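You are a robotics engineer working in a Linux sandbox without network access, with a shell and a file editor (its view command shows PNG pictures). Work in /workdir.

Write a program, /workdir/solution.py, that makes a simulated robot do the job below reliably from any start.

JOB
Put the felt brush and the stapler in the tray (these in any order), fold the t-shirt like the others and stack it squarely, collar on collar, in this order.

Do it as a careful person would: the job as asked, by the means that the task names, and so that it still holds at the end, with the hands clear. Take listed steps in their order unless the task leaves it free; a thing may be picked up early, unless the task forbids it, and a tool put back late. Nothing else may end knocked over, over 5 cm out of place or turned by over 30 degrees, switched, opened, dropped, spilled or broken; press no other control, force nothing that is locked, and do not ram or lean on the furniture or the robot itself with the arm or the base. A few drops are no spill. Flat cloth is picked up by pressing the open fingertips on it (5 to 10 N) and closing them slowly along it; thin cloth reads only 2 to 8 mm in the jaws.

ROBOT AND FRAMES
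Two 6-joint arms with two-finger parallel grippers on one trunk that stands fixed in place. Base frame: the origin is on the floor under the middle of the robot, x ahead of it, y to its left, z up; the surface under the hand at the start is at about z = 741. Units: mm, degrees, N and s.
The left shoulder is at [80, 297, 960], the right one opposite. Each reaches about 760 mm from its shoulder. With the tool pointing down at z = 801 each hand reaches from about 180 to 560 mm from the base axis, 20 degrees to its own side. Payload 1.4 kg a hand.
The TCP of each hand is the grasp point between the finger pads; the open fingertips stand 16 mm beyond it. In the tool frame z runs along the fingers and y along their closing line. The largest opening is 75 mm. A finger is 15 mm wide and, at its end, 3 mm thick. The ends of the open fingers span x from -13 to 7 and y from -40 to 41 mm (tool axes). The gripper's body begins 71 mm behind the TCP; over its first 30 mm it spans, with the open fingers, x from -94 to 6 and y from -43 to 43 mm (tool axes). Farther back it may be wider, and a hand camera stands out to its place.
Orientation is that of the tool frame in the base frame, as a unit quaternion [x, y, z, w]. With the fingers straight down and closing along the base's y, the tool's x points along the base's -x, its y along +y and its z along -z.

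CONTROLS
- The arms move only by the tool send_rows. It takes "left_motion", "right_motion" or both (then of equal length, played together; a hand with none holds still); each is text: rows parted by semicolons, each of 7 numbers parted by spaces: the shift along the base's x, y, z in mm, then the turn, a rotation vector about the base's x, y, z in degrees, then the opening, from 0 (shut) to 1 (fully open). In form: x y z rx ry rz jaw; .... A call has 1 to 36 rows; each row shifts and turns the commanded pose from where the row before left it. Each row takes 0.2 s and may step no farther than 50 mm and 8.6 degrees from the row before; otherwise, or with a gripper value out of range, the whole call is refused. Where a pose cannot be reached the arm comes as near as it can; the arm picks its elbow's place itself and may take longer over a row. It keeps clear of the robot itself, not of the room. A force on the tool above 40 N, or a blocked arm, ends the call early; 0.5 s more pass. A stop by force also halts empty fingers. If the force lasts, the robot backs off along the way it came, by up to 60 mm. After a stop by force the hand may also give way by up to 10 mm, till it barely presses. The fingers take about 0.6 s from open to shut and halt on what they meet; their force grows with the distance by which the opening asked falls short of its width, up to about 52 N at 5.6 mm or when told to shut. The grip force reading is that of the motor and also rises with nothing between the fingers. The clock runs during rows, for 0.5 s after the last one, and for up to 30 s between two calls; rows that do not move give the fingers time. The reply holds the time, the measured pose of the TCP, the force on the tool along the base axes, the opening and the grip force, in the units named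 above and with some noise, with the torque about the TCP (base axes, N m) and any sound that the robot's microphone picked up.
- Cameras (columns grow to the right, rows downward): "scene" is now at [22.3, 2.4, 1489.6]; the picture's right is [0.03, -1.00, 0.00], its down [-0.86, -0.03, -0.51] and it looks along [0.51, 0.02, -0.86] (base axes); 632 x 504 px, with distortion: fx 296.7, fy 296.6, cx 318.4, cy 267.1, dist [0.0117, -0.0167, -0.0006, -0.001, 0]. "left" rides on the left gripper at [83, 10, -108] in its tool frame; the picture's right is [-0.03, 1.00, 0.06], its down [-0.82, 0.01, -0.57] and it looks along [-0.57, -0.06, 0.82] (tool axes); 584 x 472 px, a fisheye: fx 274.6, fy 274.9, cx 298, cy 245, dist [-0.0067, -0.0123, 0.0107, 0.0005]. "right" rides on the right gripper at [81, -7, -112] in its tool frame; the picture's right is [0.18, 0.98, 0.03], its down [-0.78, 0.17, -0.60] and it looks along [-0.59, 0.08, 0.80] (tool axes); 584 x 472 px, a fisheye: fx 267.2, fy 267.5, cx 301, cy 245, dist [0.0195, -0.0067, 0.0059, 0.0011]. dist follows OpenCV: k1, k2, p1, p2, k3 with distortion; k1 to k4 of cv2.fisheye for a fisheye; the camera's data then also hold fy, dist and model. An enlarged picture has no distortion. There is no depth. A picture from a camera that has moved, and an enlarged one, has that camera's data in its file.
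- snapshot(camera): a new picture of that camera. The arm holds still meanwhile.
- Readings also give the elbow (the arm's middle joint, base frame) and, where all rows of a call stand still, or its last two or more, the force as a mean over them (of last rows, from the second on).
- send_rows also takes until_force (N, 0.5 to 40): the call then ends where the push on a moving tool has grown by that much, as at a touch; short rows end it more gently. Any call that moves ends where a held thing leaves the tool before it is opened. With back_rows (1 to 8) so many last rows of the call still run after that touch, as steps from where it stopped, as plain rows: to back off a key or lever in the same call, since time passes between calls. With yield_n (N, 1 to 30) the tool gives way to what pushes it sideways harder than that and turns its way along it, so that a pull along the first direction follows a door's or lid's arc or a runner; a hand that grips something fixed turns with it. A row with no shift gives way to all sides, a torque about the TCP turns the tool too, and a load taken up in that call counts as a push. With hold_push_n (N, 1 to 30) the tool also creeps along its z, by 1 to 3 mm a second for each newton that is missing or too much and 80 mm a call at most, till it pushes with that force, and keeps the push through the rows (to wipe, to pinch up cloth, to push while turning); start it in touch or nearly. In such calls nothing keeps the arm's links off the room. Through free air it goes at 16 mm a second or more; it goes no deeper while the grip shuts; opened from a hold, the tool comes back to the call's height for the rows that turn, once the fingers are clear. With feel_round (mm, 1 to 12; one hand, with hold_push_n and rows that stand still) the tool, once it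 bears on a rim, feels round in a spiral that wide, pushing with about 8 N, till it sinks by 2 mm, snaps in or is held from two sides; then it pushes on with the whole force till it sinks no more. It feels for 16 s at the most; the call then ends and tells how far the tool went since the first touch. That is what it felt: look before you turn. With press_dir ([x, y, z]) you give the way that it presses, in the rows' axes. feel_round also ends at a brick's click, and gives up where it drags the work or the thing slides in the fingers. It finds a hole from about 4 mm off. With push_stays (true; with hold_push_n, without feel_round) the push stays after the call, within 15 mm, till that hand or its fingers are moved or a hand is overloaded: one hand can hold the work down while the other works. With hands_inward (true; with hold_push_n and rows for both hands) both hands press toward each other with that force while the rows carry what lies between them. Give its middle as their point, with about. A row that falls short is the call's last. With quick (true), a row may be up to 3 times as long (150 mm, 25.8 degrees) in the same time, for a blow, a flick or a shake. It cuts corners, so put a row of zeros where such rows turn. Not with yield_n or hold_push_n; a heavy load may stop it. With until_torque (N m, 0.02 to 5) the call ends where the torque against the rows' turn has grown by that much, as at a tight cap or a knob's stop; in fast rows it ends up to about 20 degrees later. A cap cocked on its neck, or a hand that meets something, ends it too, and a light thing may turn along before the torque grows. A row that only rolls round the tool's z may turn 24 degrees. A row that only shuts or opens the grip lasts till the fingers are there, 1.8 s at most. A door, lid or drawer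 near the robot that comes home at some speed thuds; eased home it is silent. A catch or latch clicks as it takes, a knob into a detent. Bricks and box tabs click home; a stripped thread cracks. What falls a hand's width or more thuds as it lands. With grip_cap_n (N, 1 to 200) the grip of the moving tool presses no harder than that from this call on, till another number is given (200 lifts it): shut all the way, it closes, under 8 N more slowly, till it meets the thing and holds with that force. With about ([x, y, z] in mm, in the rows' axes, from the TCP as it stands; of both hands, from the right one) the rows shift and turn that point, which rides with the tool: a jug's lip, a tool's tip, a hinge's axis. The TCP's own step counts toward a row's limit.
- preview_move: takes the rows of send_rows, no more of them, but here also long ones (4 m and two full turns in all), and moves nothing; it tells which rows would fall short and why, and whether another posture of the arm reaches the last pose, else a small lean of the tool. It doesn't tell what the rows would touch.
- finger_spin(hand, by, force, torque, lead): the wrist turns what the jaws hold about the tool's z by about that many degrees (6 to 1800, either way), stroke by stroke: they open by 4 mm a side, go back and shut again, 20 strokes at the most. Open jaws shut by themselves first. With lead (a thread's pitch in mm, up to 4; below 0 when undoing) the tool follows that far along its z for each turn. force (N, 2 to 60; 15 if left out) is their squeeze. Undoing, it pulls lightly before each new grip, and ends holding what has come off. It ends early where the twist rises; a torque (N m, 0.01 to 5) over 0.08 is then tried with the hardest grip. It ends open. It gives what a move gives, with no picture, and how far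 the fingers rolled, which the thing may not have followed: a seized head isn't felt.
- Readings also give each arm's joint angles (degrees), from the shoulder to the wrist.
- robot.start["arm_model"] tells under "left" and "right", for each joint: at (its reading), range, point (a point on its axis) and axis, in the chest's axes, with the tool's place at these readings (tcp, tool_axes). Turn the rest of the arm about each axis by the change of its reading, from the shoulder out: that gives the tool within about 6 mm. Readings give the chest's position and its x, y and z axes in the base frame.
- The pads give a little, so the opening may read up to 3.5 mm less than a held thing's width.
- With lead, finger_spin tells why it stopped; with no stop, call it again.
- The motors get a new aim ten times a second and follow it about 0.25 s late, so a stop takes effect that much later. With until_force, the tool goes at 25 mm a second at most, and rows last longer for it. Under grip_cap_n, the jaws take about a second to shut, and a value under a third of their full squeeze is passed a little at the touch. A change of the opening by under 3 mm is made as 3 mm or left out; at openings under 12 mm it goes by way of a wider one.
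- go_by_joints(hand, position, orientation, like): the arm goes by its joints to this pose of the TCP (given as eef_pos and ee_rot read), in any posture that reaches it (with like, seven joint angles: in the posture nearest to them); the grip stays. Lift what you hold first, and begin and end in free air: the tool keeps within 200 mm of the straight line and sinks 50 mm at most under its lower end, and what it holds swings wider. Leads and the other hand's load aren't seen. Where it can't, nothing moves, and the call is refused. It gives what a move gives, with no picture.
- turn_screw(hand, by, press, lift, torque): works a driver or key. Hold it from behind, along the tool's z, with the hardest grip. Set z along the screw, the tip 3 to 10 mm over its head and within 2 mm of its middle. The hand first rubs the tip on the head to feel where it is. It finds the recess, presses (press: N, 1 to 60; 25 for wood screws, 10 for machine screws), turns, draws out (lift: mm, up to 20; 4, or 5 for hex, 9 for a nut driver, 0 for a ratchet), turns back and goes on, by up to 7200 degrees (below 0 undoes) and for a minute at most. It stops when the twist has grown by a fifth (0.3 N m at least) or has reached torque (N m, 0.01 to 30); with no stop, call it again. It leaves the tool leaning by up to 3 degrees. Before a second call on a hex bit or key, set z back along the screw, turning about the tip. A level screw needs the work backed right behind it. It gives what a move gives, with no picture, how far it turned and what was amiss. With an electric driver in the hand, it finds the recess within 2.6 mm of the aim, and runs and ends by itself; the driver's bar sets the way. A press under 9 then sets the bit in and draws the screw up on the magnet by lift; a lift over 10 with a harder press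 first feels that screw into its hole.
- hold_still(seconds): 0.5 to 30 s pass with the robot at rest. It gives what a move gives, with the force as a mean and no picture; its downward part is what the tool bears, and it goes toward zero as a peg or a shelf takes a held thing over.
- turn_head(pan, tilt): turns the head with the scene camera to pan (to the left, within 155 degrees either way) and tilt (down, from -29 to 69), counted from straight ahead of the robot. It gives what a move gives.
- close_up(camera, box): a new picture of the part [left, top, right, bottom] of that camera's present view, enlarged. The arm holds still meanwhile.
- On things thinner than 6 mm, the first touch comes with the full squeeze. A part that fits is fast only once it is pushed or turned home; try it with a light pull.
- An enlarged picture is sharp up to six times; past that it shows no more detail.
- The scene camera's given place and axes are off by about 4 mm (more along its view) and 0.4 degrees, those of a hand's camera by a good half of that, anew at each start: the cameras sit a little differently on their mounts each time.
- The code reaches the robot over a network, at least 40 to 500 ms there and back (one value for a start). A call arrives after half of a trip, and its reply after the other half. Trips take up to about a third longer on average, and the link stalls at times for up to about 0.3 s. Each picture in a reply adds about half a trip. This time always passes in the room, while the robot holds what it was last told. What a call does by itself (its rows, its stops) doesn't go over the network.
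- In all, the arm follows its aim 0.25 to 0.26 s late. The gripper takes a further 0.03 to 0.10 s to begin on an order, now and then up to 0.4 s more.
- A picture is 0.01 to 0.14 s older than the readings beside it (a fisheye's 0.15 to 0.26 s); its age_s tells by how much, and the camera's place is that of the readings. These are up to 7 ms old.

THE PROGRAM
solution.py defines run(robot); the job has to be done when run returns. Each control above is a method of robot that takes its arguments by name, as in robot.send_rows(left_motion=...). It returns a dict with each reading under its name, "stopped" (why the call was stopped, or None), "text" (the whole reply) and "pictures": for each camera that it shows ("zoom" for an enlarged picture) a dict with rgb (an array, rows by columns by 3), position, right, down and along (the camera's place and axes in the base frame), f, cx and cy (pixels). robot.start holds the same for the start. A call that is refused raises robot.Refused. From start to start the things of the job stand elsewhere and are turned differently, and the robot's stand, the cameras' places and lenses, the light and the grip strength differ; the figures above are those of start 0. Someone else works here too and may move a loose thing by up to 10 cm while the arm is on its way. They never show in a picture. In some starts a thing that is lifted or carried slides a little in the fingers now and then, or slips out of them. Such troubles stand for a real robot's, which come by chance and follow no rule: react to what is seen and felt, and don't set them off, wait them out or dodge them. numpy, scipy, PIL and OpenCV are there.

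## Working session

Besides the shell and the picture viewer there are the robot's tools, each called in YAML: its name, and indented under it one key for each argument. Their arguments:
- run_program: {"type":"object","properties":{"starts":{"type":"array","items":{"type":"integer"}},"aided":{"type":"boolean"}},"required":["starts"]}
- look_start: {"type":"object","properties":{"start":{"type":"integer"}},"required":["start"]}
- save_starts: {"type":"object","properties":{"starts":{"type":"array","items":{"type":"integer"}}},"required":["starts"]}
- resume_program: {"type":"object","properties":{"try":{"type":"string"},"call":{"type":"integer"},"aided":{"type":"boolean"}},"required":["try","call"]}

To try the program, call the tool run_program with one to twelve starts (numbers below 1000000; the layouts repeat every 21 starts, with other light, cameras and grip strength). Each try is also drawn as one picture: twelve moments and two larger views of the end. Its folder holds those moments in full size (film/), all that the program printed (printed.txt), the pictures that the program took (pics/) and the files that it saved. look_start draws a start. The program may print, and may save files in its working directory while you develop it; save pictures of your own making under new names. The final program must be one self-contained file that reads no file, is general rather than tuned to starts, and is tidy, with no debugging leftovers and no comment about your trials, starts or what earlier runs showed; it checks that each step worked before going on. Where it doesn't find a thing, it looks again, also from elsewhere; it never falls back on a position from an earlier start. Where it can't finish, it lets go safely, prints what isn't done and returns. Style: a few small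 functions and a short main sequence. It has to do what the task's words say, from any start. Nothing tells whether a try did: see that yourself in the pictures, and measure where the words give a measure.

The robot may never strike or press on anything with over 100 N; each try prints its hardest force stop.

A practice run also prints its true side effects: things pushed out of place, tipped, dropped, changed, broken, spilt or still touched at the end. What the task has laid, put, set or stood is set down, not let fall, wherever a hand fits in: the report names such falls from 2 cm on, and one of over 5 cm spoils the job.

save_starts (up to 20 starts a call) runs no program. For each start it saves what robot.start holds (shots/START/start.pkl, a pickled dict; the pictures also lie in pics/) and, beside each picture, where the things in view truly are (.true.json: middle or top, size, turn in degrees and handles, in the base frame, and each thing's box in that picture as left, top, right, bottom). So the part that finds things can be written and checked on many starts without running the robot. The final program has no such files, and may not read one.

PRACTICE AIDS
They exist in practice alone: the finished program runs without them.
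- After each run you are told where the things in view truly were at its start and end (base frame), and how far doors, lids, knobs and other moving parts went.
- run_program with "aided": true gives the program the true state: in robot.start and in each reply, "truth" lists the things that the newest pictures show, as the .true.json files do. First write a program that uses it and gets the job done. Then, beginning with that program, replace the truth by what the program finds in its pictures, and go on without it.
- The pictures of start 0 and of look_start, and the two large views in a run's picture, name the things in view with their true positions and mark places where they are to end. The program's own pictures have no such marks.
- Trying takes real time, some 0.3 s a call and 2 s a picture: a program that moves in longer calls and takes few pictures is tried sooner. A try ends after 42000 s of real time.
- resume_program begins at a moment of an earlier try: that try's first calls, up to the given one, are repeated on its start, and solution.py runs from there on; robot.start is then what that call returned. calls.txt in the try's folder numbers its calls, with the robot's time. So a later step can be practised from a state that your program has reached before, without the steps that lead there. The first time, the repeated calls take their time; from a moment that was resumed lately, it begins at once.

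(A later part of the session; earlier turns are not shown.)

View /workdir/tmp/a.png

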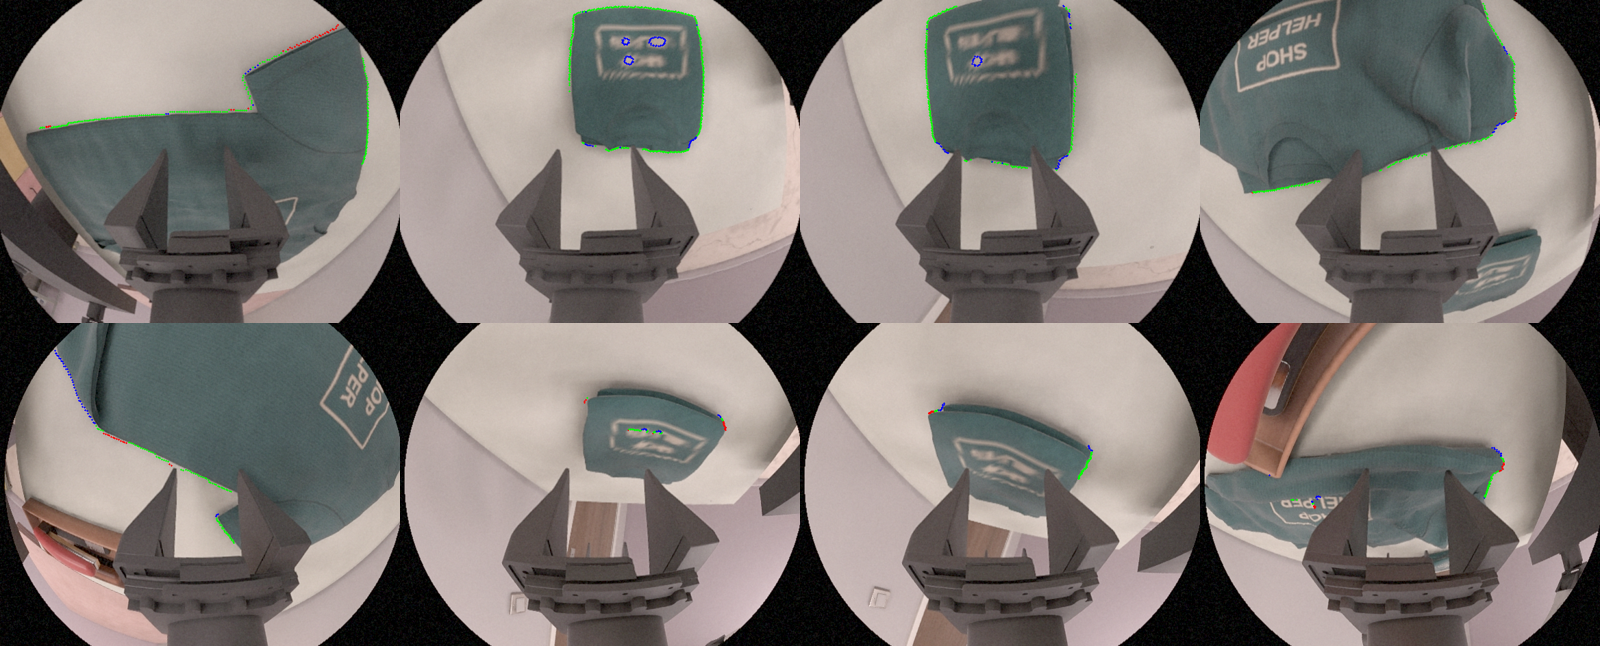

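```bash
cd /workdir && wc -l src/* && cat src/1_arms.py src/2_see.py
```

```text
  252 src/1_arms.py
  311 src/2_see.py
  112 src/3_things.py
  115 src/4_pile.py
  149 src/5_shirt.py
  939 total
"""Put the brush and the stapler in the tray, fold the t-shirt and stack it on its pile.

The shirt lies face up, so every fold goes underneath: it is lifted along the fold line and laid
down again. The last fold takes both hands and is made on the pile, which is therefore slid into
their common reach and afterwards back to its place.
"""
import re
from collections import namedtuple

import cv2
import numpy as np
from scipy import ndimage, optimize
from scipy.spatial.transform import Rotation as Rot


class Stuck(Exception):
    """A step cannot be finished."""


# ---------------------------------------------------------------- geometry
UP = np.array([0.0, 0.0, 1.0])


def wrap(angle, period=360.0):
    return (angle + period / 2) % period - period / 2


def heading(v):
    return np.degrees(np.arctan2(v[..., 1], v[..., 0]))


def toward(angle):
    return np.stack([np.cos(np.radians(angle)), np.sin(np.radians(angle))], -1)


def norm(v):
    return np.linalg.norm(v, axis=-1)


def columns(*values):
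    return np.stack(np.broadcast_arrays(*values), -1).astype(float)


def combinations(*ranges):
    return columns(*np.meshgrid(*ranges, indexing="ij")).reshape(-1, len(ranges))


def at(xy, z):
    return columns(np.asarray(xy)[..., 0], np.asarray(xy)[..., 1], z)


def placed(pose, u, v):
    """The point u ahead and v to the left of a pose (x, y, heading) on the table."""
    return pose[..., :2] + columns(u) * toward(pose[..., 2]) + columns(v) * toward(pose[..., 2] + 90)


def local(pose, points):
    d = points[..., :2] - pose[:2]
    return d @ toward(pose[2]), d @ toward(pose[2] + 90)


class Box(namedtuple("Box", "pose length width top coloured", defaults=[None])):
    """A thing on the table; coloured holds the corners of its brown or red part."""

    def corners(self):
        return placed(self.pose, np.array([1, 1, -1, -1]) * self.length / 2, np.array([1, -1, -1, 1]) * self.width / 2)

    def gap(self, points):
        u, v = local(self.pose, points)
        return np.max([abs(u) - self.length / 2, abs(v) - self.width / 2, points[..., 2] - self.top], 0)

    def covers(self, point):
        return self.gap(at(point, 0)) < 0


# ---------------------------------------------------------------- arms
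SIDE = {"left": 1, "right": -1}
BASE = {hand: np.array([60.0, 300.0 * side]) for hand, side in SIDE.items()}
PLATE = Box(np.array([40.0, 0, 0]), 220, 810, 895)
FULL = 75.0


def tool(yaw, lean=0.0, roll=0.0):
    """Fingers down and closing across the heading yaw; their tips lean that way and roll to its left."""
    return Rot.from_euler("yxz", columns(180.0 - np.asarray(lean), roll, yaw), degrees=True)


def hand_points(tip, rot, points):
    return tip[..., None, :] + (np.asarray(points) - [0, 0, 16]) @ np.swapaxes(rot.as_matrix(), -1, -2)


def hand_gap(tip, rot, opening, boxes):
    """Least room between the boxes and the fingers, the gripper's body or its camera."""
    edges = [(7, 3, 16), (-13, 3, 16), (7, 11, 0), (-29, 11, 0), (7, 19, -16), (-45, 19, -16), (7, 36, -48), (-92, 36, -42)]
    parts = np.array([(x, side * (opening / 2 + y), z, 0) for x, flare, z in edges for y in (0, flare) for side in (1, -1)]
                     + [(7, 0, -55, 0), (83, 0, -108, 24), (-44, 0, -120, 45)])
    points = hand_points(tip, rot, parts[:, :3])
    return np.min([box.gap(points) - parts[:, 3] for box in boxes], (0, -1))


def joint_margin(hand, tip, rot):
    """Degrees left to the nearest joint limit with the fingertips at this pose; below zero out of reach."""
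    x, y, z = np.moveaxis(rot.as_matrix(), -1, 0)
    wrist = tip - 182.4 * z - 44.0 * x - at(BASE[hand], 960)
    out = at(toward(heading(wrist)), 0)
    pitch = np.arctan2((z * out).sum(-1), -z[..., 2])
    normal = columns(np.cos(pitch)) * out + columns(np.sin(pitch)) * UP
    r, h = norm(wrist[..., :2]) - 20.0 - 74.0 * np.sin(pitch), wrist[..., 2] + 74.0 * np.cos(pitch)
    bend = np.arccos(np.clip((r * r + h * h - 264.0 ** 2 - 252.2 ** 2) / (2 * 264.0 * 252.2), -1, 1))
    shoulder = np.arctan2(r, h) - np.arctan2(252.2 * np.sin(bend), 264.0 + 252.2 * np.cos(bend))
    shoulder, elbow, pitch, swing, roll = np.degrees([
        shoulder, bend + 0.24, pitch, np.arcsin(np.cross(out, z)[..., 2].clip(-1, 1)),
        np.arctan2((y * normal).sum(-1), -(x * normal).sum(-1))])
    return np.min([118 - shoulder, 175 - elbow, elbow - 30, 88 - abs(180 - pitch - shoulder - elbow),
                   88 - abs(swing), 118 - abs(roll)], 0)


def clearance(hand, tip, rot, opening):
    """How well the arm takes a pose: the degrees left in its joints or the mm left to the robot's plate."""
    balls = np.array([(68, 0, -113, 45), (-52, 0, -122, 52)] + [(x, side * (opening / 2 + 19), z, radius) for side in (1, -1)
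                                                                for x, z, radius in ((-75, -58, 31), (5, -35, 23))])
    return np.minimum(joint_margin(hand, tip, rot), (PLATE.gap(hand_points(tip, rot, balls[:, :3])) - balls[:, 3]).min(-1))


def reaches(hand, tip, rot):
    return clearance(hand, tip, rot, FULL) > 7


def leaned(hand, tip, rot, opening, margin):
    """The orientation near rot, leaning out or in, with which the fingertips get to their place with that clearance."""
    angles = np.arange(-69, 91, 1.5)
    axis = at(toward(heading(tip[:2] - BASE[hand]) - 90), 0)
    trials = Rot.from_rotvec(np.outer(angles, axis), degrees=True) * rot
    return trials[int(np.argmax(np.minimum(clearance(hand, tip, trials, opening), margin) - 0.1 * abs(angles)))]


def spread(paths, openings, step, margin):
    """Closely spaced poses, equally many for each hand, along their paths of (place, orientation)."""
    poses = {hand: [] for hand in paths}
    for legs in zip(*[zip(path, path[1:]) for path in paths.values()]):
        changes = [(q - p, (s * r.inv()).as_rotvec()) for (p, r), (q, s) in legs]
        count = int(max(max(norm(shift) / step, norm(turn) / 0.11) for shift, turn in changes)) + 1
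        for hand, ((p, r), _), (shift, turn) in zip(paths, legs, changes):
            poses[hand] += [(p + shift * part, leaned(hand, p + shift * part, Rot.from_rotvec(turn * part) * r, openings[hand], margin))
                            for part in np.arange(1, count + 1) / count]
    return poses


def steps_through(tip, rot, poses):
    """The shifts and turns of the TCP that lead from a pose of the fingertips through the others."""
    steps, tcp = [], tip - rot.apply([0, 0, 16])
    for p, r in poses:
        turn = (r * rot.inv()).as_rotvec(degrees=True)
        turn *= 8.5 / max(norm(turn), 8.5)
        rot = Rot.from_rotvec(turn, degrees=True) * rot
        shift = p - rot.apply([0, 0, 16]) - tcp
        shift *= 49.5 / max(norm(shift), 49.5)
        tcp = tcp + shift
        steps.append([*shift, *turn])
    return steps


class Arms:
    """Both arms: their latest readings and their moves. Places are those of the fingertips."""

    def __init__(self, robot):
        self.robot, self.state = robot, dict(robot.start)
        self.opening = {hand: FULL for hand in SIDE}

    def rot(self, hand):
        return Rot.from_quat(self.state[hand + "_ee_rot"])

    def tip(self, hand):
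        return self.state[hand + "_eef_pos"] + self.rot(hand).apply([0, 0, 16])

    def width(self, hand):
        return self.state[hand + "_width"]

    def send(self, steps, **options):
        """Play each hand's steps; gives the number of those left over after a stop or a row that fell short."""
        count = len(next(iter(steps.values())))
        for first in range(0, count, 36):
            rows = {hand + "_motion": ";".join(" ".join("%.3f" % v for v in [*step, self.opening[hand] / FULL])
                                               for step in steps[hand][first:first + 36]) for hand in steps}
            self.state.update(self.robot.send_rows(**rows, **options))
            if self.state["stopped"] or "short by" in self.state["text"]:
                row = re.search(r"row (\d+)", self.state["text"])
                return count - first - (int(row.group(1)) if row else 0)
        return 0

    def move(self, paths, step=30.0, margin=5.0):
        """Pass each hand's (place, orientation) pairs together, starting in free air; tells whether all arrived."""
        poses = spread({hand: [(self.tip(hand), self.rot(hand)), *path] for hand, path in paths.items()}, self.opening, step, margin)
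        for _ in range(6):
            left_over = self.send({hand: steps_through(self.tip(hand), self.rot(hand), poses[hand]) for hand in paths})
            astray = self.state["stopped"] or any(norm(self.tip(hand) - poses[hand][::-1][left_over % len(poses[hand])][0]) > 50 for hand in paths)
            if astray or not left_over:
                return not astray
            poses = {hand: poses[hand][-left_over:] for hand in paths}
        return False

    def shift(self, shifts, count=3):
        """A plain shift, also out of a touch, where the command lies beyond the readings."""
        self.send({hand: [[*np.divide(d, count), 0, 0, 0]] * count for hand, d in shifts.items()})

    def grip(self, hands, opening, count=1, **options):
        self.opening.update({hand: min(opening, FULL) for hand in hands})
        self.send({hand: [[0] * 6] * count for hand in hands}, **options)

    def rest(self, seconds):
        self.state.update(self.robot.hold_still(seconds=seconds))

    def press(self, hands, force, lowest):
        """Creep down till the fingertips rest on something; tells whether they did above the lowest height."""
        for _ in range(8):
            before = {hand: self.tip(hand)[2] for hand in hands}
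            if min(before.values()) < lowest:
                break
            self.send({hand: [[0] * 6] * 3 for hand in hands}, hold_push_n=force, press_dir=[0, 0, -1])
            if all(before[hand] - self.tip(hand)[2] < 2 and self.state[hand + "_force"][2] > 0.6 * force for hand in hands):
                return True
        return False

    def travel(self, goals, opening):
        """Take empty hands to their (place, orientation), passing high above the table."""
        paths = {}
        for hand, (p, r) in goals.items():
            self.opening[hand] = opening
            middle = (self.tip(hand) + p)[:2] / 2 - BASE[hand]
            paths[hand] = [(at(self.tip(hand), max(self.tip(hand)[2], 880)), self.rot(hand)),
                           (at(BASE[hand] + max(norm(middle), 280) * toward(heading(middle)), 925), tool(heading(middle))),
                           (at(p, max(p[2], 870)), r), (p, r)]
        return self.move(paths, 42)

    def park(self, hands=("right", "left")):
        """Take the hands out of the camera's view."""
        goals = {hand: (np.array([170.0, 560 * SIDE[hand], 945]), tool(60 * SIDE[hand])) for hand in hands}
        for group in [hands] + [[hand] for hand in hands] * 2:
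            away = {hand: goals[hand] for hand in group if norm(self.tip(hand) - goals[hand][0]) > 40}
            if away:
                self.travel(away, 45)


    def retire(self, z):
        """Set down whatever the hands still hold over the table at height z, let go and take them away."""
        hands = [hand for hand in SIDE if self.opening[hand] == 0]
        if hands:
            self.move({hand: [(at(self.tip(hand), min(self.tip(hand)[2], z + 100)), self.rot(hand))] for hand in hands}, 15)
            self.press(hands, 3, z)
            self.grip(hands, max(map(self.width, hands)) + 20, 2)
        self.park()


# ---------------------------------------------------------------- pictures
CELL = 2.0
GRID = columns(*np.meshgrid(np.arange(960, 90, -CELL), np.arange(830, -680, -CELL), indexing="ij"))


def project(cam, points):
    d = points - cam["position"]
    x, y, z = d @ cam["right"], d @ cam["down"], d @ cam["along"]
    k = cam.get("dist")
    if cam.get("model") == "fisheye":
        angle = np.arctan2(np.hypot(x, y), z)
        scale = angle * np.polyval([*k[::-1], 1], angle ** 2) / (np.hypot(x, y) + 1e-9)
    else:
        scale = (1 if k is None else np.polyval([k[4], k[1], k[0], 1], (x * x + y * y) / z ** 2)) / z
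    return columns(cam["cx"] + cam["f"] * x * scale, cam["cy"] + cam.get("fy", cam["f"]) * y * scale)


def top_view(cam, z):
    """The picture as seen from straight above on GRID, true for what lies at height z."""
    uv = project(cam, at(GRID, z)).astype(np.float32)
    return cv2.remap(cv2.GaussianBlur(np.float32(cam["rgb"]), (0, 0), 0.7), uv[..., 0], uv[..., 1], cv2.INTER_LINEAR) + 2


def cast(cam, points, z):
    """Where points show in the top view for height z."""
    eye = np.array(cam["position"])
    return eye[:2] + (points[:, :2] - eye[:2]) * (z - eye[2]) / (points[:, 2:] - eye[2])


def lookup(image, points):
    cells = np.round((GRID[0, 0] - points[..., :2]) / CELL).astype(int).clip(0, np.array(GRID.shape[:2]) - 1)
    return image[cells[..., 0], cells[..., 1]]


def drawn(polygon, convex=True):
    cells = np.round((GRID[0, 0] - polygon)[:, ::-1] / CELL).astype(np.int32)
    return cv2.fillPoly(np.zeros(GRID.shape[:2], np.uint8), [cv2.convexHull(cells) if convex else cells], 1) > 0


def distance(mask):
    return cv2.distanceTransform(np.uint8(~mask), cv2.DIST_L2, 5).clip(0, 1000) * CELL


def grown(mask, mm):
    return distance(mask) <= mm if mm > 0 else distance(~mask) > -mm


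def blobs(mask, least, most=np.inf):
    """The connected parts of a mask whose area (mm2) is in this range, largest first."""
    count, labels, stats, _ = cv2.connectedComponentsWithStats(np.uint8(mask))
    return [labels == i for i in sorted(range(1, count), key=lambda i: -stats[i, 4]) if least <= stats[i, 4] * CELL ** 2 <= most]


def table_colour(view):
    middle = view[(abs(GRID - [480, 100]) < [290, 480]).all(-1) & (view.sum(-1) > 20)]
    return np.median(middle[middle[:, 2] >= np.percentile(middle[:, 2], 75)], 0)


def cloth_mask(view, table):
    """Where the blue-green cloth is, with its print filled in."""
    soft = cv2.GaussianBlur(view, (0, 0), 1.0) / table
    teal, light = np.log((0.7 * soft[..., 1] + 0.3 * soft[..., 2]) / soft[..., 0]), (view / table).mean(-1)
    level = max(np.percentile(teal[light > 0.08], 98), 0.3)
    core = grown(grown((teal > 0.55 * level) & (light > 0.05) & (light < 0.75), -4), 4)
    mask = core | (grown(core, 5) & (light < 0.65) & (teal > 0.3 * level))
    return ndimage.binary_fill_holes(grown(grown(mask, 3), -3))


def warm_mask(view, table, least):
    """Where something brown or red is."""
    soft = cv2.GaussianBlur(view, (0, 0), 0.8) / table + 0.04
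    return grown(grown(np.log(soft[..., 0] / soft[..., 1:].min(-1)) > least, -4), 4)


def block(u, v, z, bevel=0.0):
    """The corners of a block that spans these ranges, with its upright edges cut off."""
    inward = np.array([bevel, -bevel])
    return np.vstack([combinations(u + inward, v, z), combinations(u, v + inward, z)])


def posed(points, fit, z):
    return at(placed(fit, *(points[:, :2] * fit[3:]).T), z + points[:, 2])


def fit_solid(cam, z, parts, angles, give):
    """Misfit and (x, y, heading, stretch along, stretch across) of a solid, from its convex parts' (mask, points)."""
    ways = toward(np.arange(0, 360, 10)).T
    seen = [(GRID[mask] @ ways).max(0) for mask, _ in parts]

    def misfit(x):
        shown = [cast(cam, posed(points, x, z), z) for _, points in parts]
        clear = [(PLATE.gap(at(cast(cam, at(s, z), PLATE.top), 0)) > 6)[(s @ ways).argmax(0)] for s in shown]
        excess = [(s @ ways).max(0) - reach for s, reach in zip(shown, seen)]
        return np.hstack([np.where(c, e, np.minimum(e, 0)) for c, e in zip(clear, excess)] + [(x[3:] - 1) / give])

    leeway = np.array([200, 200, 25, 0.1, 0.1])
    fits = [optimize.least_squares(misfit, first, loss="soft_l1", f_scale=2.0, max_nfev=30,
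                                   x_scale=[1, 1, 1, 0.01, 0.01], bounds=(first - leeway, first + leeway))
            for first in columns(*GRID[parts[0][0]].mean(0), angles, 1, 1)]
    best = min(fits, key=lambda fit: fit.cost)
    return best.cost, best.x


def long_axis(mask):
    return heading(np.linalg.eigh(np.cov(GRID[mask].T))[1][:, 1])


# ---------------------------------------------------------------- the things
TRAY = block([-108, 108], [-72, 72], [0, 28], 2)
BRUSH = block([-60, 60], [-19, 19], [16, 33], 4)
STAPLER_BASE = block([-73, 73], [-18, 18], [0, 7], 7)
STAPLER_ARM = np.array([(u, side * v, z) for side in (1.0, -1.0)
                        for u, v, z in ((-68, 14, 30), (-68, 9, 41), (0, 18, 39), (10, 15, 54), (66, 13, 55), (66, 13, 45))])
PACKET = (244.0, 215.0)
PILE_TOP = 42.0
PILE = np.vstack([block([-120, 120], [-107, 107], [27, 36], 14), block([-110, 130], [-102, 112], [6, 15], 14)])
STACK = np.vstack([PILE, block([-120, 120], [-107, 107], [46, 60], 14)])
SHIRT = np.array([(0, 182), (292, 184), (277, 219), (386, 275), (452, 167), (500, 58), (484, 0)], float)
SHIRT = np.vstack([SHIRT, SHIRT[-2::-1] * [1, -1]])
PRINT = (338.5, 81.0, 134.0)


def find_tray(cam, z, table):
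    warm = ndimage.binary_fill_holes(warm_mask(top_view(cam, z), table, 0.16))
    for core in blobs(grown(warm, -42), 3000, 20000):
        if (abs(GRID[core].mean(0) - [420, -50]) < [260, 520]).all():
            outline = cv2.boxPoints(cv2.minAreaRect(np.float32(GRID[grown(core, 45)])))
            _, fit = fit_solid(cam, z, [(warm & drawn(outline), TRAY)], [long_axis(core)], 0.03)
            return Box(at(fit, wrap(fit[2], 180)), 216 * fit[3], 144 * fit[4], z + 30)
    return None


def loose_things(cam, z, table, tray):
    """Masks of the small brown or red things outside the tray, the reddest last."""
    view = top_view(cam, z)
    in_tray = drawn(cast(cam, np.vstack([at(tray.corners(), z), at(tray.corners(), z + 45)]), z))
    beyond = warm_mask(view, table, 0.14) & ~in_tray
    found = [mask for mask in blobs(warm_mask(view, table, 0.35) & ~grown(in_tray, 2), 2200, 12000)
             if (abs(GRID[mask].mean(0) - [580, 80]) < [350, 650]).all() and beyond[grown(mask, 22) & ~grown(mask, 12)].mean() < 0.45]
    return sorted(found, key=lambda mask: np.median(view[mask][:, 0] / view[mask][:, 1]) * mask.sum() ** 0.5)


def coloured_part(view, table, rough):
    colour = np.median(view[grown(rough, -4)], 0) / table + 0.04
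    parts = blobs(warm_mask(view, table, 0.55 * np.log(colour[0] / colour[1:].min())) & grown(rough, 8), 1500)
    return parts[0] if parts else rough


def fit_brush(cam, z, table, rough):
    mask = coloured_part(top_view(cam, z), table, rough)
    _, fit = fit_solid(cam, z, [(mask, BRUSH)], [long_axis(mask)], 0.03)
    return Box(fit[:3], 120 * fit[3], 39, z + 35, posed(BRUSH, fit, z))


def fit_stapler(cam, z, table, rough):
    """The stapler, standing or lying on either side."""
    view = top_view(cam, z)
    arm, shade = coloured_part(view, table, rough), cv2.GaussianBlur(view, (0, 0), 0.6) / table
    whole = arm | (grown(grown((shade.max(-1) < 0.48) & (shade[..., 1] < 1.2 * shade[..., 0]), -2), 2) & grown(arm, 70))
    whole &= blobs(whole | grown(arm, 16), 0)[0]
    fits = []
    for tilt in (0, 1, -1):
        top, base = (Rot.from_euler("x", 90 * tilt, degrees=True).apply(part) + [0, 24 * tilt, 18 * abs(tilt)] for part in (STAPLER_ARM, STAPLER_BASE))
        cost, fit = fit_solid(cam, z, [(arm, top), (whole, np.vstack([top, base]))], long_axis(arm) + np.array([0, 180]), 0.02)
        doubt = 1.5 if tilt else max(whole.sum() / arm.sum() - 1, 1)
        fits.append((cost * doubt, Box(fit[:3], 150 * fit[3], 50 if tilt else 38, z + (37 if tilt else 54) * fit[3], posed(top, fit, z))))
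    return min(fits, key=lambda fit: fit[0])[1]


def find_shirt(cam, z, table):
    """Pose of the middle of the hem of the spread shirt; turned-over parts do not disturb the fit."""
    masks = blobs(cloth_mask(top_view(cam, z + 4), table), 120000)
    if not masks or not grown(masks[0], -125).any():
        return None
    off = np.minimum(distance(masks[0]) + distance(~masks[0]), 12)
    u, v = np.vstack([np.linspace(a, b, int(norm(b - a) / 12), endpoint=False) for a, b in zip(SHIRT, np.roll(SHIRT, 1, 0))]).T
    middle = at(GRID[grown(masks[0], -125)].mean(0), 0)
    for span in (np.array([70, 50, 24]), np.array([6, 6, 2.4])):
        trials = middle + span * combinations(*[np.linspace(-1, 1, 21)] * 3)
        misfit = lookup(off, placed(trials[:, None], u - 250, v)).mean(1)
        middle = trials[misfit.argmin()]
    return at(placed(middle, -250, 0), middle[2]) if misfit.min() < 8 else None


def find_pile(cam, z, table, shirt, rough, solid=PILE):
    """Pose of the pile's top shirt, near the rough one; shirt masks the loose shirt."""
    for mask in blobs(grown(grown(cloth_mask(top_view(cam, z), table) & ~shirt, -10), 10), 35000):
        if norm(GRID[mask].mean(0) - rough[:2]) < 270:
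            return fit_solid(cam, z, [(mask, solid)], rough[2] + np.array([-15, 15]), 0.002)[1][:3]
    return None


def find_print(cam, z, table, rough):
    """Pose of the middle of the print on the shirt's chest."""
    view = top_view(cam, z)
    near = grown(cloth_mask(view, table), -14) & (norm(GRID - rough[:2]) < 140)
    red = cv2.GaussianBlur(view[..., 0], (0, 0), 0.7)[near]
    if len(red) < 3000:
        return None
    middle, size, angle = cv2.minAreaRect(np.float32(GRID[near][red >= np.percentile(red, [50, 99.3]).mean()]))
    return at(middle, rough[2] + wrap(angle - rough[2], 90)) if norm(np.sort(size) - PRINT[1:]) < 25 else None


def find_fingertips(cam, z, table, tip, rot):
    """Where the shut fingertips that stand on the bare table are in the picture."""
    way = toward(heading(tip[:2] - cast(cam, (tip - rot.apply([0, 0, 40]))[None], z)[0]))
    dark = blobs(((top_view(cam, z) / table).mean(-1) < 0.55) & (norm(GRID - tip[:2]) < 36), 150)
    if not dark:
        return None
    points = GRID[dark[0]]
    return project(cam, at(points[points @ way > (points @ way).max() - 5].mean(0), z))


def hand_error(cam, tip, layers):
    """How far off their readings the fingertips are, by where their camera sees the outline of cloth.

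    The cloth is given as layers of (height, mask). The hand may be both shifted and turned.
    """
    z, eye = layers[0][0], np.array(cam["position"])
    view = top_view(cam, z)
    table = table_colour(view)
    bare = grown(grown((view / table).mean(-1) > 0.6, -6), 6)
    outline = at(GRID[bare & grown(~bare, 2) & grown(cloth_mask(view, table), 5) & (norm(GRID - (eye + tip)[:2] / 2) < RANGE)], z)
    depths = [(height, np.float64(distance(mask) - distance(~mask))) for height, mask in layers]

    def misfit(error):
        moved = tip + error[:3] + Rot.from_rotvec(error[3:], degrees=True).apply(np.vstack([eye, outline]) - tip)
        beside = [ndimage.map_coordinates(depth, (GRID[0, 0] - cast({"position": moved[0]}, moved[1:], height)).T / CELL, order=1)
                  for height, depth in depths]
        return np.hstack([np.min(beside, 0) * 200 / norm(outline - eye), np.tile(error / [12, 12, 5, 4, 4, 3], PRIOR)])

    error = np.zeros(6)
    for scale in (8.0, 2.0):
        error = optimize.least_squares(misfit, error, loss="cauchy", f_scale=scale).x
    global DBG; DBG = error, outline, misfit(error)[:len(outline)]
    return error[:2]


RANGE, PRIOR = 250, 20


def corrected(cam, error):
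    axes = np.array([cam["right"], cam["down"], cam["along"]])
    right, down, along = Rot.from_rotvec(error[3:], degrees=True).as_matrix() @ axes
    return dict(cam, position=cam["position"] + error[:3] @ axes, right=right, down=down, along=along)


class Scene:
    """The scene camera. A view is a picture together with the table's height and colour."""

    def __init__(self, robot):
        self.robot, self.z, self.error, self.head = robot, 741.0, np.zeros(6), None

    def look(self, head=(0, 62)):
        if head != self.head:
            self.head = head
            self.robot.turn_head(pan=head[0], tilt=head[1])
        self.cam = corrected(self.robot.snapshot(camera="scene")["pictures"]["scene"], self.error)
        self.table = table_colour(top_view(self.cam, self.z))
        return self.cam, self.z, self.table

    def close_up(self, middle, radius):
        uv = project(self.cam, at(middle[:2] + radius * toward(np.arange(0, 360, 45)), self.z + 20))
        uv = uv.clip(0, np.array(self.cam["rgb"].shape[1::-1]) - 1)
        reply = self.robot.close_up(camera="scene", box=[int(v) for v in (*uv.min(0), *uv.max(0))])
        return corrected(reply["pictures"]["zoom"], self.error), self.z, self.table

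    def find(self, name, finder):
        for head in ((0, 62), (12, 56), (-12, 66)):
            found = finder(self.look(head))
            if found is not None:
                return found
        raise Stuck("cannot make out " + name)

    def boxes(self, *things):
        return [Box(np.zeros(3), 4000, 4000, self.z), *things]


def find_layout(view):
    tray, hem = find_tray(*view), find_shirt(*view)
    pile = None if hem is None else find_pile(*view, grown(drawn(placed(hem, *SHIRT.T), convex=False), 10), [420, 470, 0])
    return None if tray is None or pile is None else (tray, hem, Box(pile, *PACKET, view[1] + PILE_TOP + 3))


def touch_table(arms, scene):
    """Feel the table's height, and correct the camera's data by where it sees the fingertips."""
    tray, hem, pile = scene.find("the tray, the shirt and its pile", find_layout)
    bare = distance((top_view(scene.cam, scene.z) / scene.table).min(-1) < 0.68)
    bare *= (GRID[..., 0] > 290) & (GRID[..., 1] > tray.pose[1]) & (GRID[..., 1] < pile.pose[1])
    heights, sightings = [], []
    for hand, side in SIDE.items():
        room = bare * (norm(GRID - BASE[hand]) < 460) * (side * local(hem, GRID)[1] > 0)
        spot = GRID[np.unravel_index(room.argmax(), room.shape)]
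        arms.travel({hand: (at(spot, scene.z + 18), tool(0, 0, -22 * side))}, 0)
        if not arms.press([hand], 3, scene.z - 30):
            raise Stuck("the fingers do not find the table")
        tip, view = arms.tip(hand), scene.close_up(spot, 110)
        heights.append(tip[2] - 1.5)
        pixel = find_fingertips(view[0], heights[-1], view[2], tip, arms.rot(hand))
        if pixel is not None:
            sightings.append((view[0], tip, pixel))
        arms.shift({hand: 70 * UP})
        arms.park([hand])

    def misfit(error):
        return np.hstack([(project(corrected(cam, error), tip) - pixel) * norm(tip - cam["position"]) / cam["f"] / 3.0
                          for cam, tip, pixel in sightings] + [error / [4, 4, 6, 0.4, 0.4, 0.4]])

    scene.z, scene.error = np.mean(heights), optimize.least_squares(misfit, scene.error).x
```

```bash
cd /workdir && cat src/3_things.py src/4_pile.py
```

```text
# ---------------------------------------------------------------- brush and stapler
def plan_grasp(hand, thing, goal, rise, boxes):
    """The best pair of hand poses that take the thing and set it down at the pose goal, higher by rise."""
    u, sink, flip, skew, lean, roll = combinations(
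        np.linspace(-1, 1, 9) * (thing.length / 2 - 18), [13, 18, 23, 28], [0, 180], np.arange(-32, 33, 8),
        np.arange(-15, 61, 5), np.arange(-32, 33, 8)).T
    take, put = tool(thing.pose[2] + flip + skew, lean, roll), tool(goal[2], lean)
    _, tilt, steepness = abs(take.as_matrix()[:, 2].T)
    depth = columns(0, 0, (sink - 11 + tilt * thing.width / 2) / steepness)
    start = at(placed(thing.pose, np.where(flip, -u, u), 0), thing.top - 11) + take.apply(depth)
    end = at(placed(goal, u, 0), thing.top - 11 + rise) + put.apply(depth)
    play, room = hand_gap(start, take, FULL, [thing]), hand_gap(start, take, FULL, boxes)
    usable = (play > 1) & (room > 3) & (abs(local(thing.pose, start)[0]) < thing.length / 2 - 10)
    usable &= reaches(hand, start, take) & reaches(hand, end, put)
    cost = 0.5 * abs(u) + 1500 / sink + 0.6 * abs(skew) + 0.2 * abs(lean) + abs(roll) - 2 * play - 2 * np.minimum(room, 8)
    best = int(np.argmin(np.where(usable, cost, np.inf)))
    return (hand, (start[best], take[best]), (end[best], put[best])) if usable.any() else None


def flat_spot(cam, z, table):
    """The smoothest place that both hands reach."""
    shade = np.log(cv2.GaussianBlur(top_view(cam, z)[..., 1] / table[1], (0, 0), 1.5))
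    creases = cv2.blur(np.hypot(*np.gradient(shade)) ** 2, (50, 90))
    allowed = (abs(GRID - [370, 0]) < [35, 120]).all(-1)
    return GRID[allowed][creases[allowed].argmin()]


def seen_offset(cam, thing):
    """How far aside and lower than expected a hand's camera sees the thing; None where it no longer lies there."""
    warm = warm_mask(np.float32(cam["rgb"]) + 2, table_colour(top_view(cam, thing.top - 40)), 0.35)[::2, ::2]
    axes = Rot.from_euler("z", thing.pose[2], degrees=True)

    def overlap(offset):
        pixels = np.int32(project(cam, thing.coloured + axes.apply(offset)) / 2)
        shown = cv2.fillConvexPoly(np.zeros(warm.shape, np.uint8), cv2.convexHull(pixels), 1) > 0
        return (warm & shown).sum() / (1 + (shown | (warm & grown(shown, 24))).sum()) - (norm(offset * [1, 0.5, 1]) / 60) ** 2

    best = np.zeros(3)
    for step in (8.0, 2.5):
        best = max(best + step * combinations([-1, 0, 1], np.arange(-3, 4), np.arange(-2, 3)), key=overlap)
    return axes.apply([0, best[1], min(best[2], 0)]) if overlap(best) > 0.45 else None


def pick_up(arms, thing, hand, start, rot, trusting):
    """Close in on the thing by the hand's camera and grip it; tells whether the hand holds it."""
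    back = 25 * UP - rot.apply([0, 0, 45])
    if not arms.travel({hand: (start + back, rot)}, FULL):
        return False
    offset = seen_offset(arms.robot.snapshot(camera=hand)["pictures"][hand], thing)
    if offset is not None:
        start = start + offset
    elif not trusting:
        return False
    if arms.move({hand: [(start + 0.7 * back, rot), (start, rot)]}, 14) and arms.tip(hand)[2] < start[2] + 12:
        arms.grip([hand], 0, 2)
    return 22 < arms.width(hand) < 62


def set_down(arms, hand, end, rot, tray):
    """Lower the held thing; where it comes to rest too high in the tray, try a little to either side."""
    for aside, slack in [(0, 9), (-12, 9), (12, 9)] * int(tray.covers(end)) + [(0, 18)]:
        spot = end + rot.apply([0, aside, 0])
        if arms.move({hand: [(spot + 30 * UP, rot), (spot, rot)]}, 10) and arms.tip(hand)[2] < end[2] + slack:
            return True
        arms.shift({hand: 40 * UP})
    return False


def carry_thing(arms, thing, tray, hand, take, put, trusting):
    """Take the thing and carry it to its goal, low but well over the tray's rim; where that fails it is brought back."""
    (start, rot), (end, end_rot) = take, put
    swung = BASE[hand] + (0.75 * norm(start[:2] - BASE[hand]) + 0.25 * norm(end[:2] - BASE[hand])) * toward(
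        heading((start + end)[:2] / 2 - BASE[hand]))
    height = start[2] + (72 if tray.covers(end) else 46)
    way = [(at(p, height), r) for p, r in (take, (swung, Rot.concatenate([rot, end_rot]).mean()), put)]
    if pick_up(arms, thing, hand, start, rot, trusting):
        arms.shift({hand: 40 * UP})
        if not (arms.move({hand: way}, 28) and set_down(arms, hand, *put, tray)) and arms.width(hand) > 22:
            arms.move({hand: [*way[::-1], take]}, 20)
    arms.grip([hand], max(arms.width(hand), thing.width) + 10, 2)
    arms.shift({hand: 75 * UP})


def put_in_tray(arms, scene, name, pile):
    """Bring a thing to its side of the tray; by way of the middle where the right hand cannot do it in one go."""
    fit, others, side = {"the brush": (fit_brush, 1, -1), "the stapler": (fit_stapler, 0, 1)}[name]
    delivered, last = False, None

    def locate(view):
        tray = find_tray(*view)
        masks = loose_things(*view, tray) if tray else []
        if len(masks) > others:
            rough = masks[-1 - others]
            return tray, fit(*scene.close_up(GRID[rough].mean(0), 160), rough), flat_spot(*view)
        return (tray, None, None) if tray and delivered else None

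    for _ in range(9):
        tray, thing, middle = scene.find(name, locate)
        if thing is None:
            return
        aside = 26 if side > 0 else 41 - tray.width / 2
        routes = [("right", at(placed(tray.pose, u * (tray.length - thing.length), aside), tray.pose[2]), 5) for u in (0.05, 0.2)]
        routes += [(hand, at(middle, -turn * SIDE[hand]), 3) for hand in ("right", "left") for turn in (0, 20, 40)]
        plan = next(filter(None, (plan_grasp(hand, thing, goal, rise, scene.boxes(tray, pile)) for hand, goal, rise in routes)), None)
        if plan is None:
            raise Stuck(name + " is out of reach")
        carry_thing(arms, thing, tray, *plan, trusting=last is not None and norm(thing.pose[:2] - last) < 10)
        delivered, last = tray.covers(plan[2][0]), thing.pose[:2]
        arms.park()
    raise Stuck(name + " did not get into the tray")



# ---------------------------------------------------------------- sliding the pile
# A push is its way in the pile's frame and its degrees of turn per mm.
PUSHES = combinations([0, 90, 180, 270], np.linspace(-0.42, 0.42, 9))
# The hand's lean and its cost: fingertips that lean toward the pile spare what lies on it.
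PUSH_LEANS = np.array([(-16, 0), (-8, 1), (0, 4), (8, 9), (16, 16), (0, np.inf)])
SPACING = np.array([15.0, 15.0, 5.0])
HOPELESS = 4000.0
RUN_UP = 34.0
UNLOADING = 9.0  # a rise by this out of a touch leaves the fingertips just above the table


def pushed(poses, push, length):
    """Where a push leaves the pile; the fingers hardly grip its side, so it moves squarely ahead of them."""
    turn = push[1] * length
    return at(poses[..., :2] + columns(length * np.sinc(turn / 360)) * toward(poses[..., 2] + push[0] + turn / 2), poses[..., 2] + turn)


def pusher(poses, push, lean, z, back=0.0):
    """The left hand's pose with its open fingertips against the bulging side of the pile's lowest shirt."""
    way, offset = push[0], -105 * push[1]
    side = placed(at(placed(poses, 9, 2), poses[..., 2] + way), -PACKET[int(way // 90 % 2)] / 2 - back, offset)
    return at(side, z + 0.15 * abs(lean)), tool(poses[..., 2] + way + 180 - 0.12 * offset, lean)


def push_leans(poses, push, z, margin):
    """For each pose of the pile, the best lean with which the hand reaches it for this push, and its cost."""
    leans = np.tile(PUSH_LEANS[-1], (len(poses), 1))
    for lean in PUSH_LEANS[:-1]:
        waiting = np.flatnonzero(leans[:, 1] == np.inf)
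        if len(waiting):
            leans[waiting[clearance("left", *pusher(poses[waiting], push, lean[0], z + 4, 10), FULL) > margin]] = lean
    return leans


def feel_table(arms, z):
    """The table's height by the left arm's present readings: only close above it do fingers meet the lowest shirt."""
    touched = arms.press(["left"], 3, z - 10)
    ends = hand_points(arms.tip("left"), arms.rot("left"), combinations([-10, 7], [-FULL / 2, FULL / 2], [16]))
    return ends[:, 2].min() if touched else z + 10


class Pile:
    """The pile of folded shirts, and a lattice of its poses on which the pushes are planned."""

    def __init__(self, home, z):
        self.home, self.pose, self.z = home, home, z
        self.origin = home - np.ceil((home - [225, 150, -35]) / SPACING) * SPACING
        self.lattice = self.origin + SPACING * columns(*np.indices((26, 34, 26)))
        self.poses = self.lattice.reshape(-1, 3)
        self.strain = [push_leans(self.poses, push, z, 10)[:, 1] for push in PUSHES]

    def cells(self, poses):
        return np.moveaxis((poses - self.origin) / SPACING, -1, 0)

    def nearest(self, poses):
        return np.ravel_multi_index(np.rint(self.cells(poses)).astype(int), self.lattice.shape[:3], mode="clip").astype(np.int32)

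    def risk(self, poses, push, room):
        """Cost per mm for nearing the table's edge, or the loose shirt, to which room maps the distance."""
        rim = placed(poses[:, None], *(combinations([-1, 0, 1], [-1, 0, 1]) * PACKET / 2).T)
        hand = placed(at(poses, poses[:, 2] + push[0]), -PACKET[int(push[0] // 90 % 2)] / 2 - RUN_UP, -105 * push[1])
        excess = [20 - lookup(room, rim).min(1), 55 - lookup(room, hand),
                  min(self.home[0], 320) - 15 - poses[:, 0], poses[:, 1] - max(self.home[1], 385) - 15]
        return 0.3 + 0.02 * (np.maximum(excess, 0) ** 2).sum(0)

    def prospects(self, misfit, room, care):
        """The cost still to be expected after a push that aims at each pose, given that pushes stray."""
        passed = [self.nearest(pushed(self.poses, push, np.arange(0, 181, 15)[:, None])) for push in PUSHES]
        costs = [100 + 15 * np.cumsum(np.float32(self.risk(self.poses, push, room) + care * strain)[cells], 0)
                 for push, strain, cells in zip(PUSHES, self.strain, passed)]
        value = np.minimum(misfit(self.poses), HOPELESS)
        for _ in range(8):
            expected = ndimage.gaussian_filter(value.reshape(self.lattice.shape[:3]), 0.6, mode="nearest")
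            value = np.min([value] + [(cost + expected.ravel()[cells])[1:].min(0) for cost, cells in zip(costs, passed)], 0)
        return expected

    def best_push(self, prospects, room, care):
        lengths, options = np.arange(0, 181, 5), []
        for push in PUSHES:
            ends = pushed(self.pose, push, lengths)
            rate = self.risk(ends, push, room) + care * push_leans(ends, push, self.z, 5)[:, 1]
            costs = 100 + 5 * np.cumsum(rate) + ndimage.map_coordinates(prospects, self.cells(ends), order=1, cval=HOPELESS)
            options += [(cost, push, length) for cost, length in zip(costs[3:], lengths[3:])]
        return min(options, key=lambda option: option[0])

    def push(self, arms, push, length):
        """Tells whether the fingers got down beside the pile."""
        poses = pushed(self.pose, push, np.linspace(0, length, 2 + length // 30))
        leans = push_leans(poses, push, self.z, 4)[:, 0]
        tip, rot = pusher(poses[0], push, leans[0], self.z, RUN_UP)
        floor = feel_table(arms, self.z) if arms.travel({"left": (tip + 20 * UP, rot)}, FULL) else np.inf
        if floor < self.z + 13:
            arms.move({"left": [pusher(poses[0], push, leans[0], floor + UNLOADING, RUN_UP)]
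                       + [pusher(pose, push, lean, floor + UNLOADING) for pose, lean in zip(poses, leans)]}, 16)
            self.pose = poses[-1]
        arms.shift({"left": at(-30 * toward(self.pose[2] + push[0]), 25)})
        arms.park(["left"])
        return floor < self.z + 13

    def slide(self, arms, scene, misfit, locate, room, care):
        """Push the pile and look where it has got to, till another push would not lessen its misfit; gives that."""
        prospects, misses = self.prospects(misfit, room, care), 0
        for count in range(10):
            cost, push, length = self.best_push(prospects, room, care)
            if cost + 40 * count >= min(misfit(self.pose), HOPELESS) or misses > 1:
                break
            misses += not self.push(arms, push, length)
            self.pose = scene.find("the pile", locate)
        return misfit(self.pose)

    def displacement(self, poses):
        """How badly these poses suit the end: the pile belongs where it stood, but clear of the robot's plate."""
        return 0.7 * norm((poses - self.home + [3, 0, 0]) * [1, 1, 2]) ** 2 + 3 * np.maximum(294 - poses[..., 0], 0) ** 2
```

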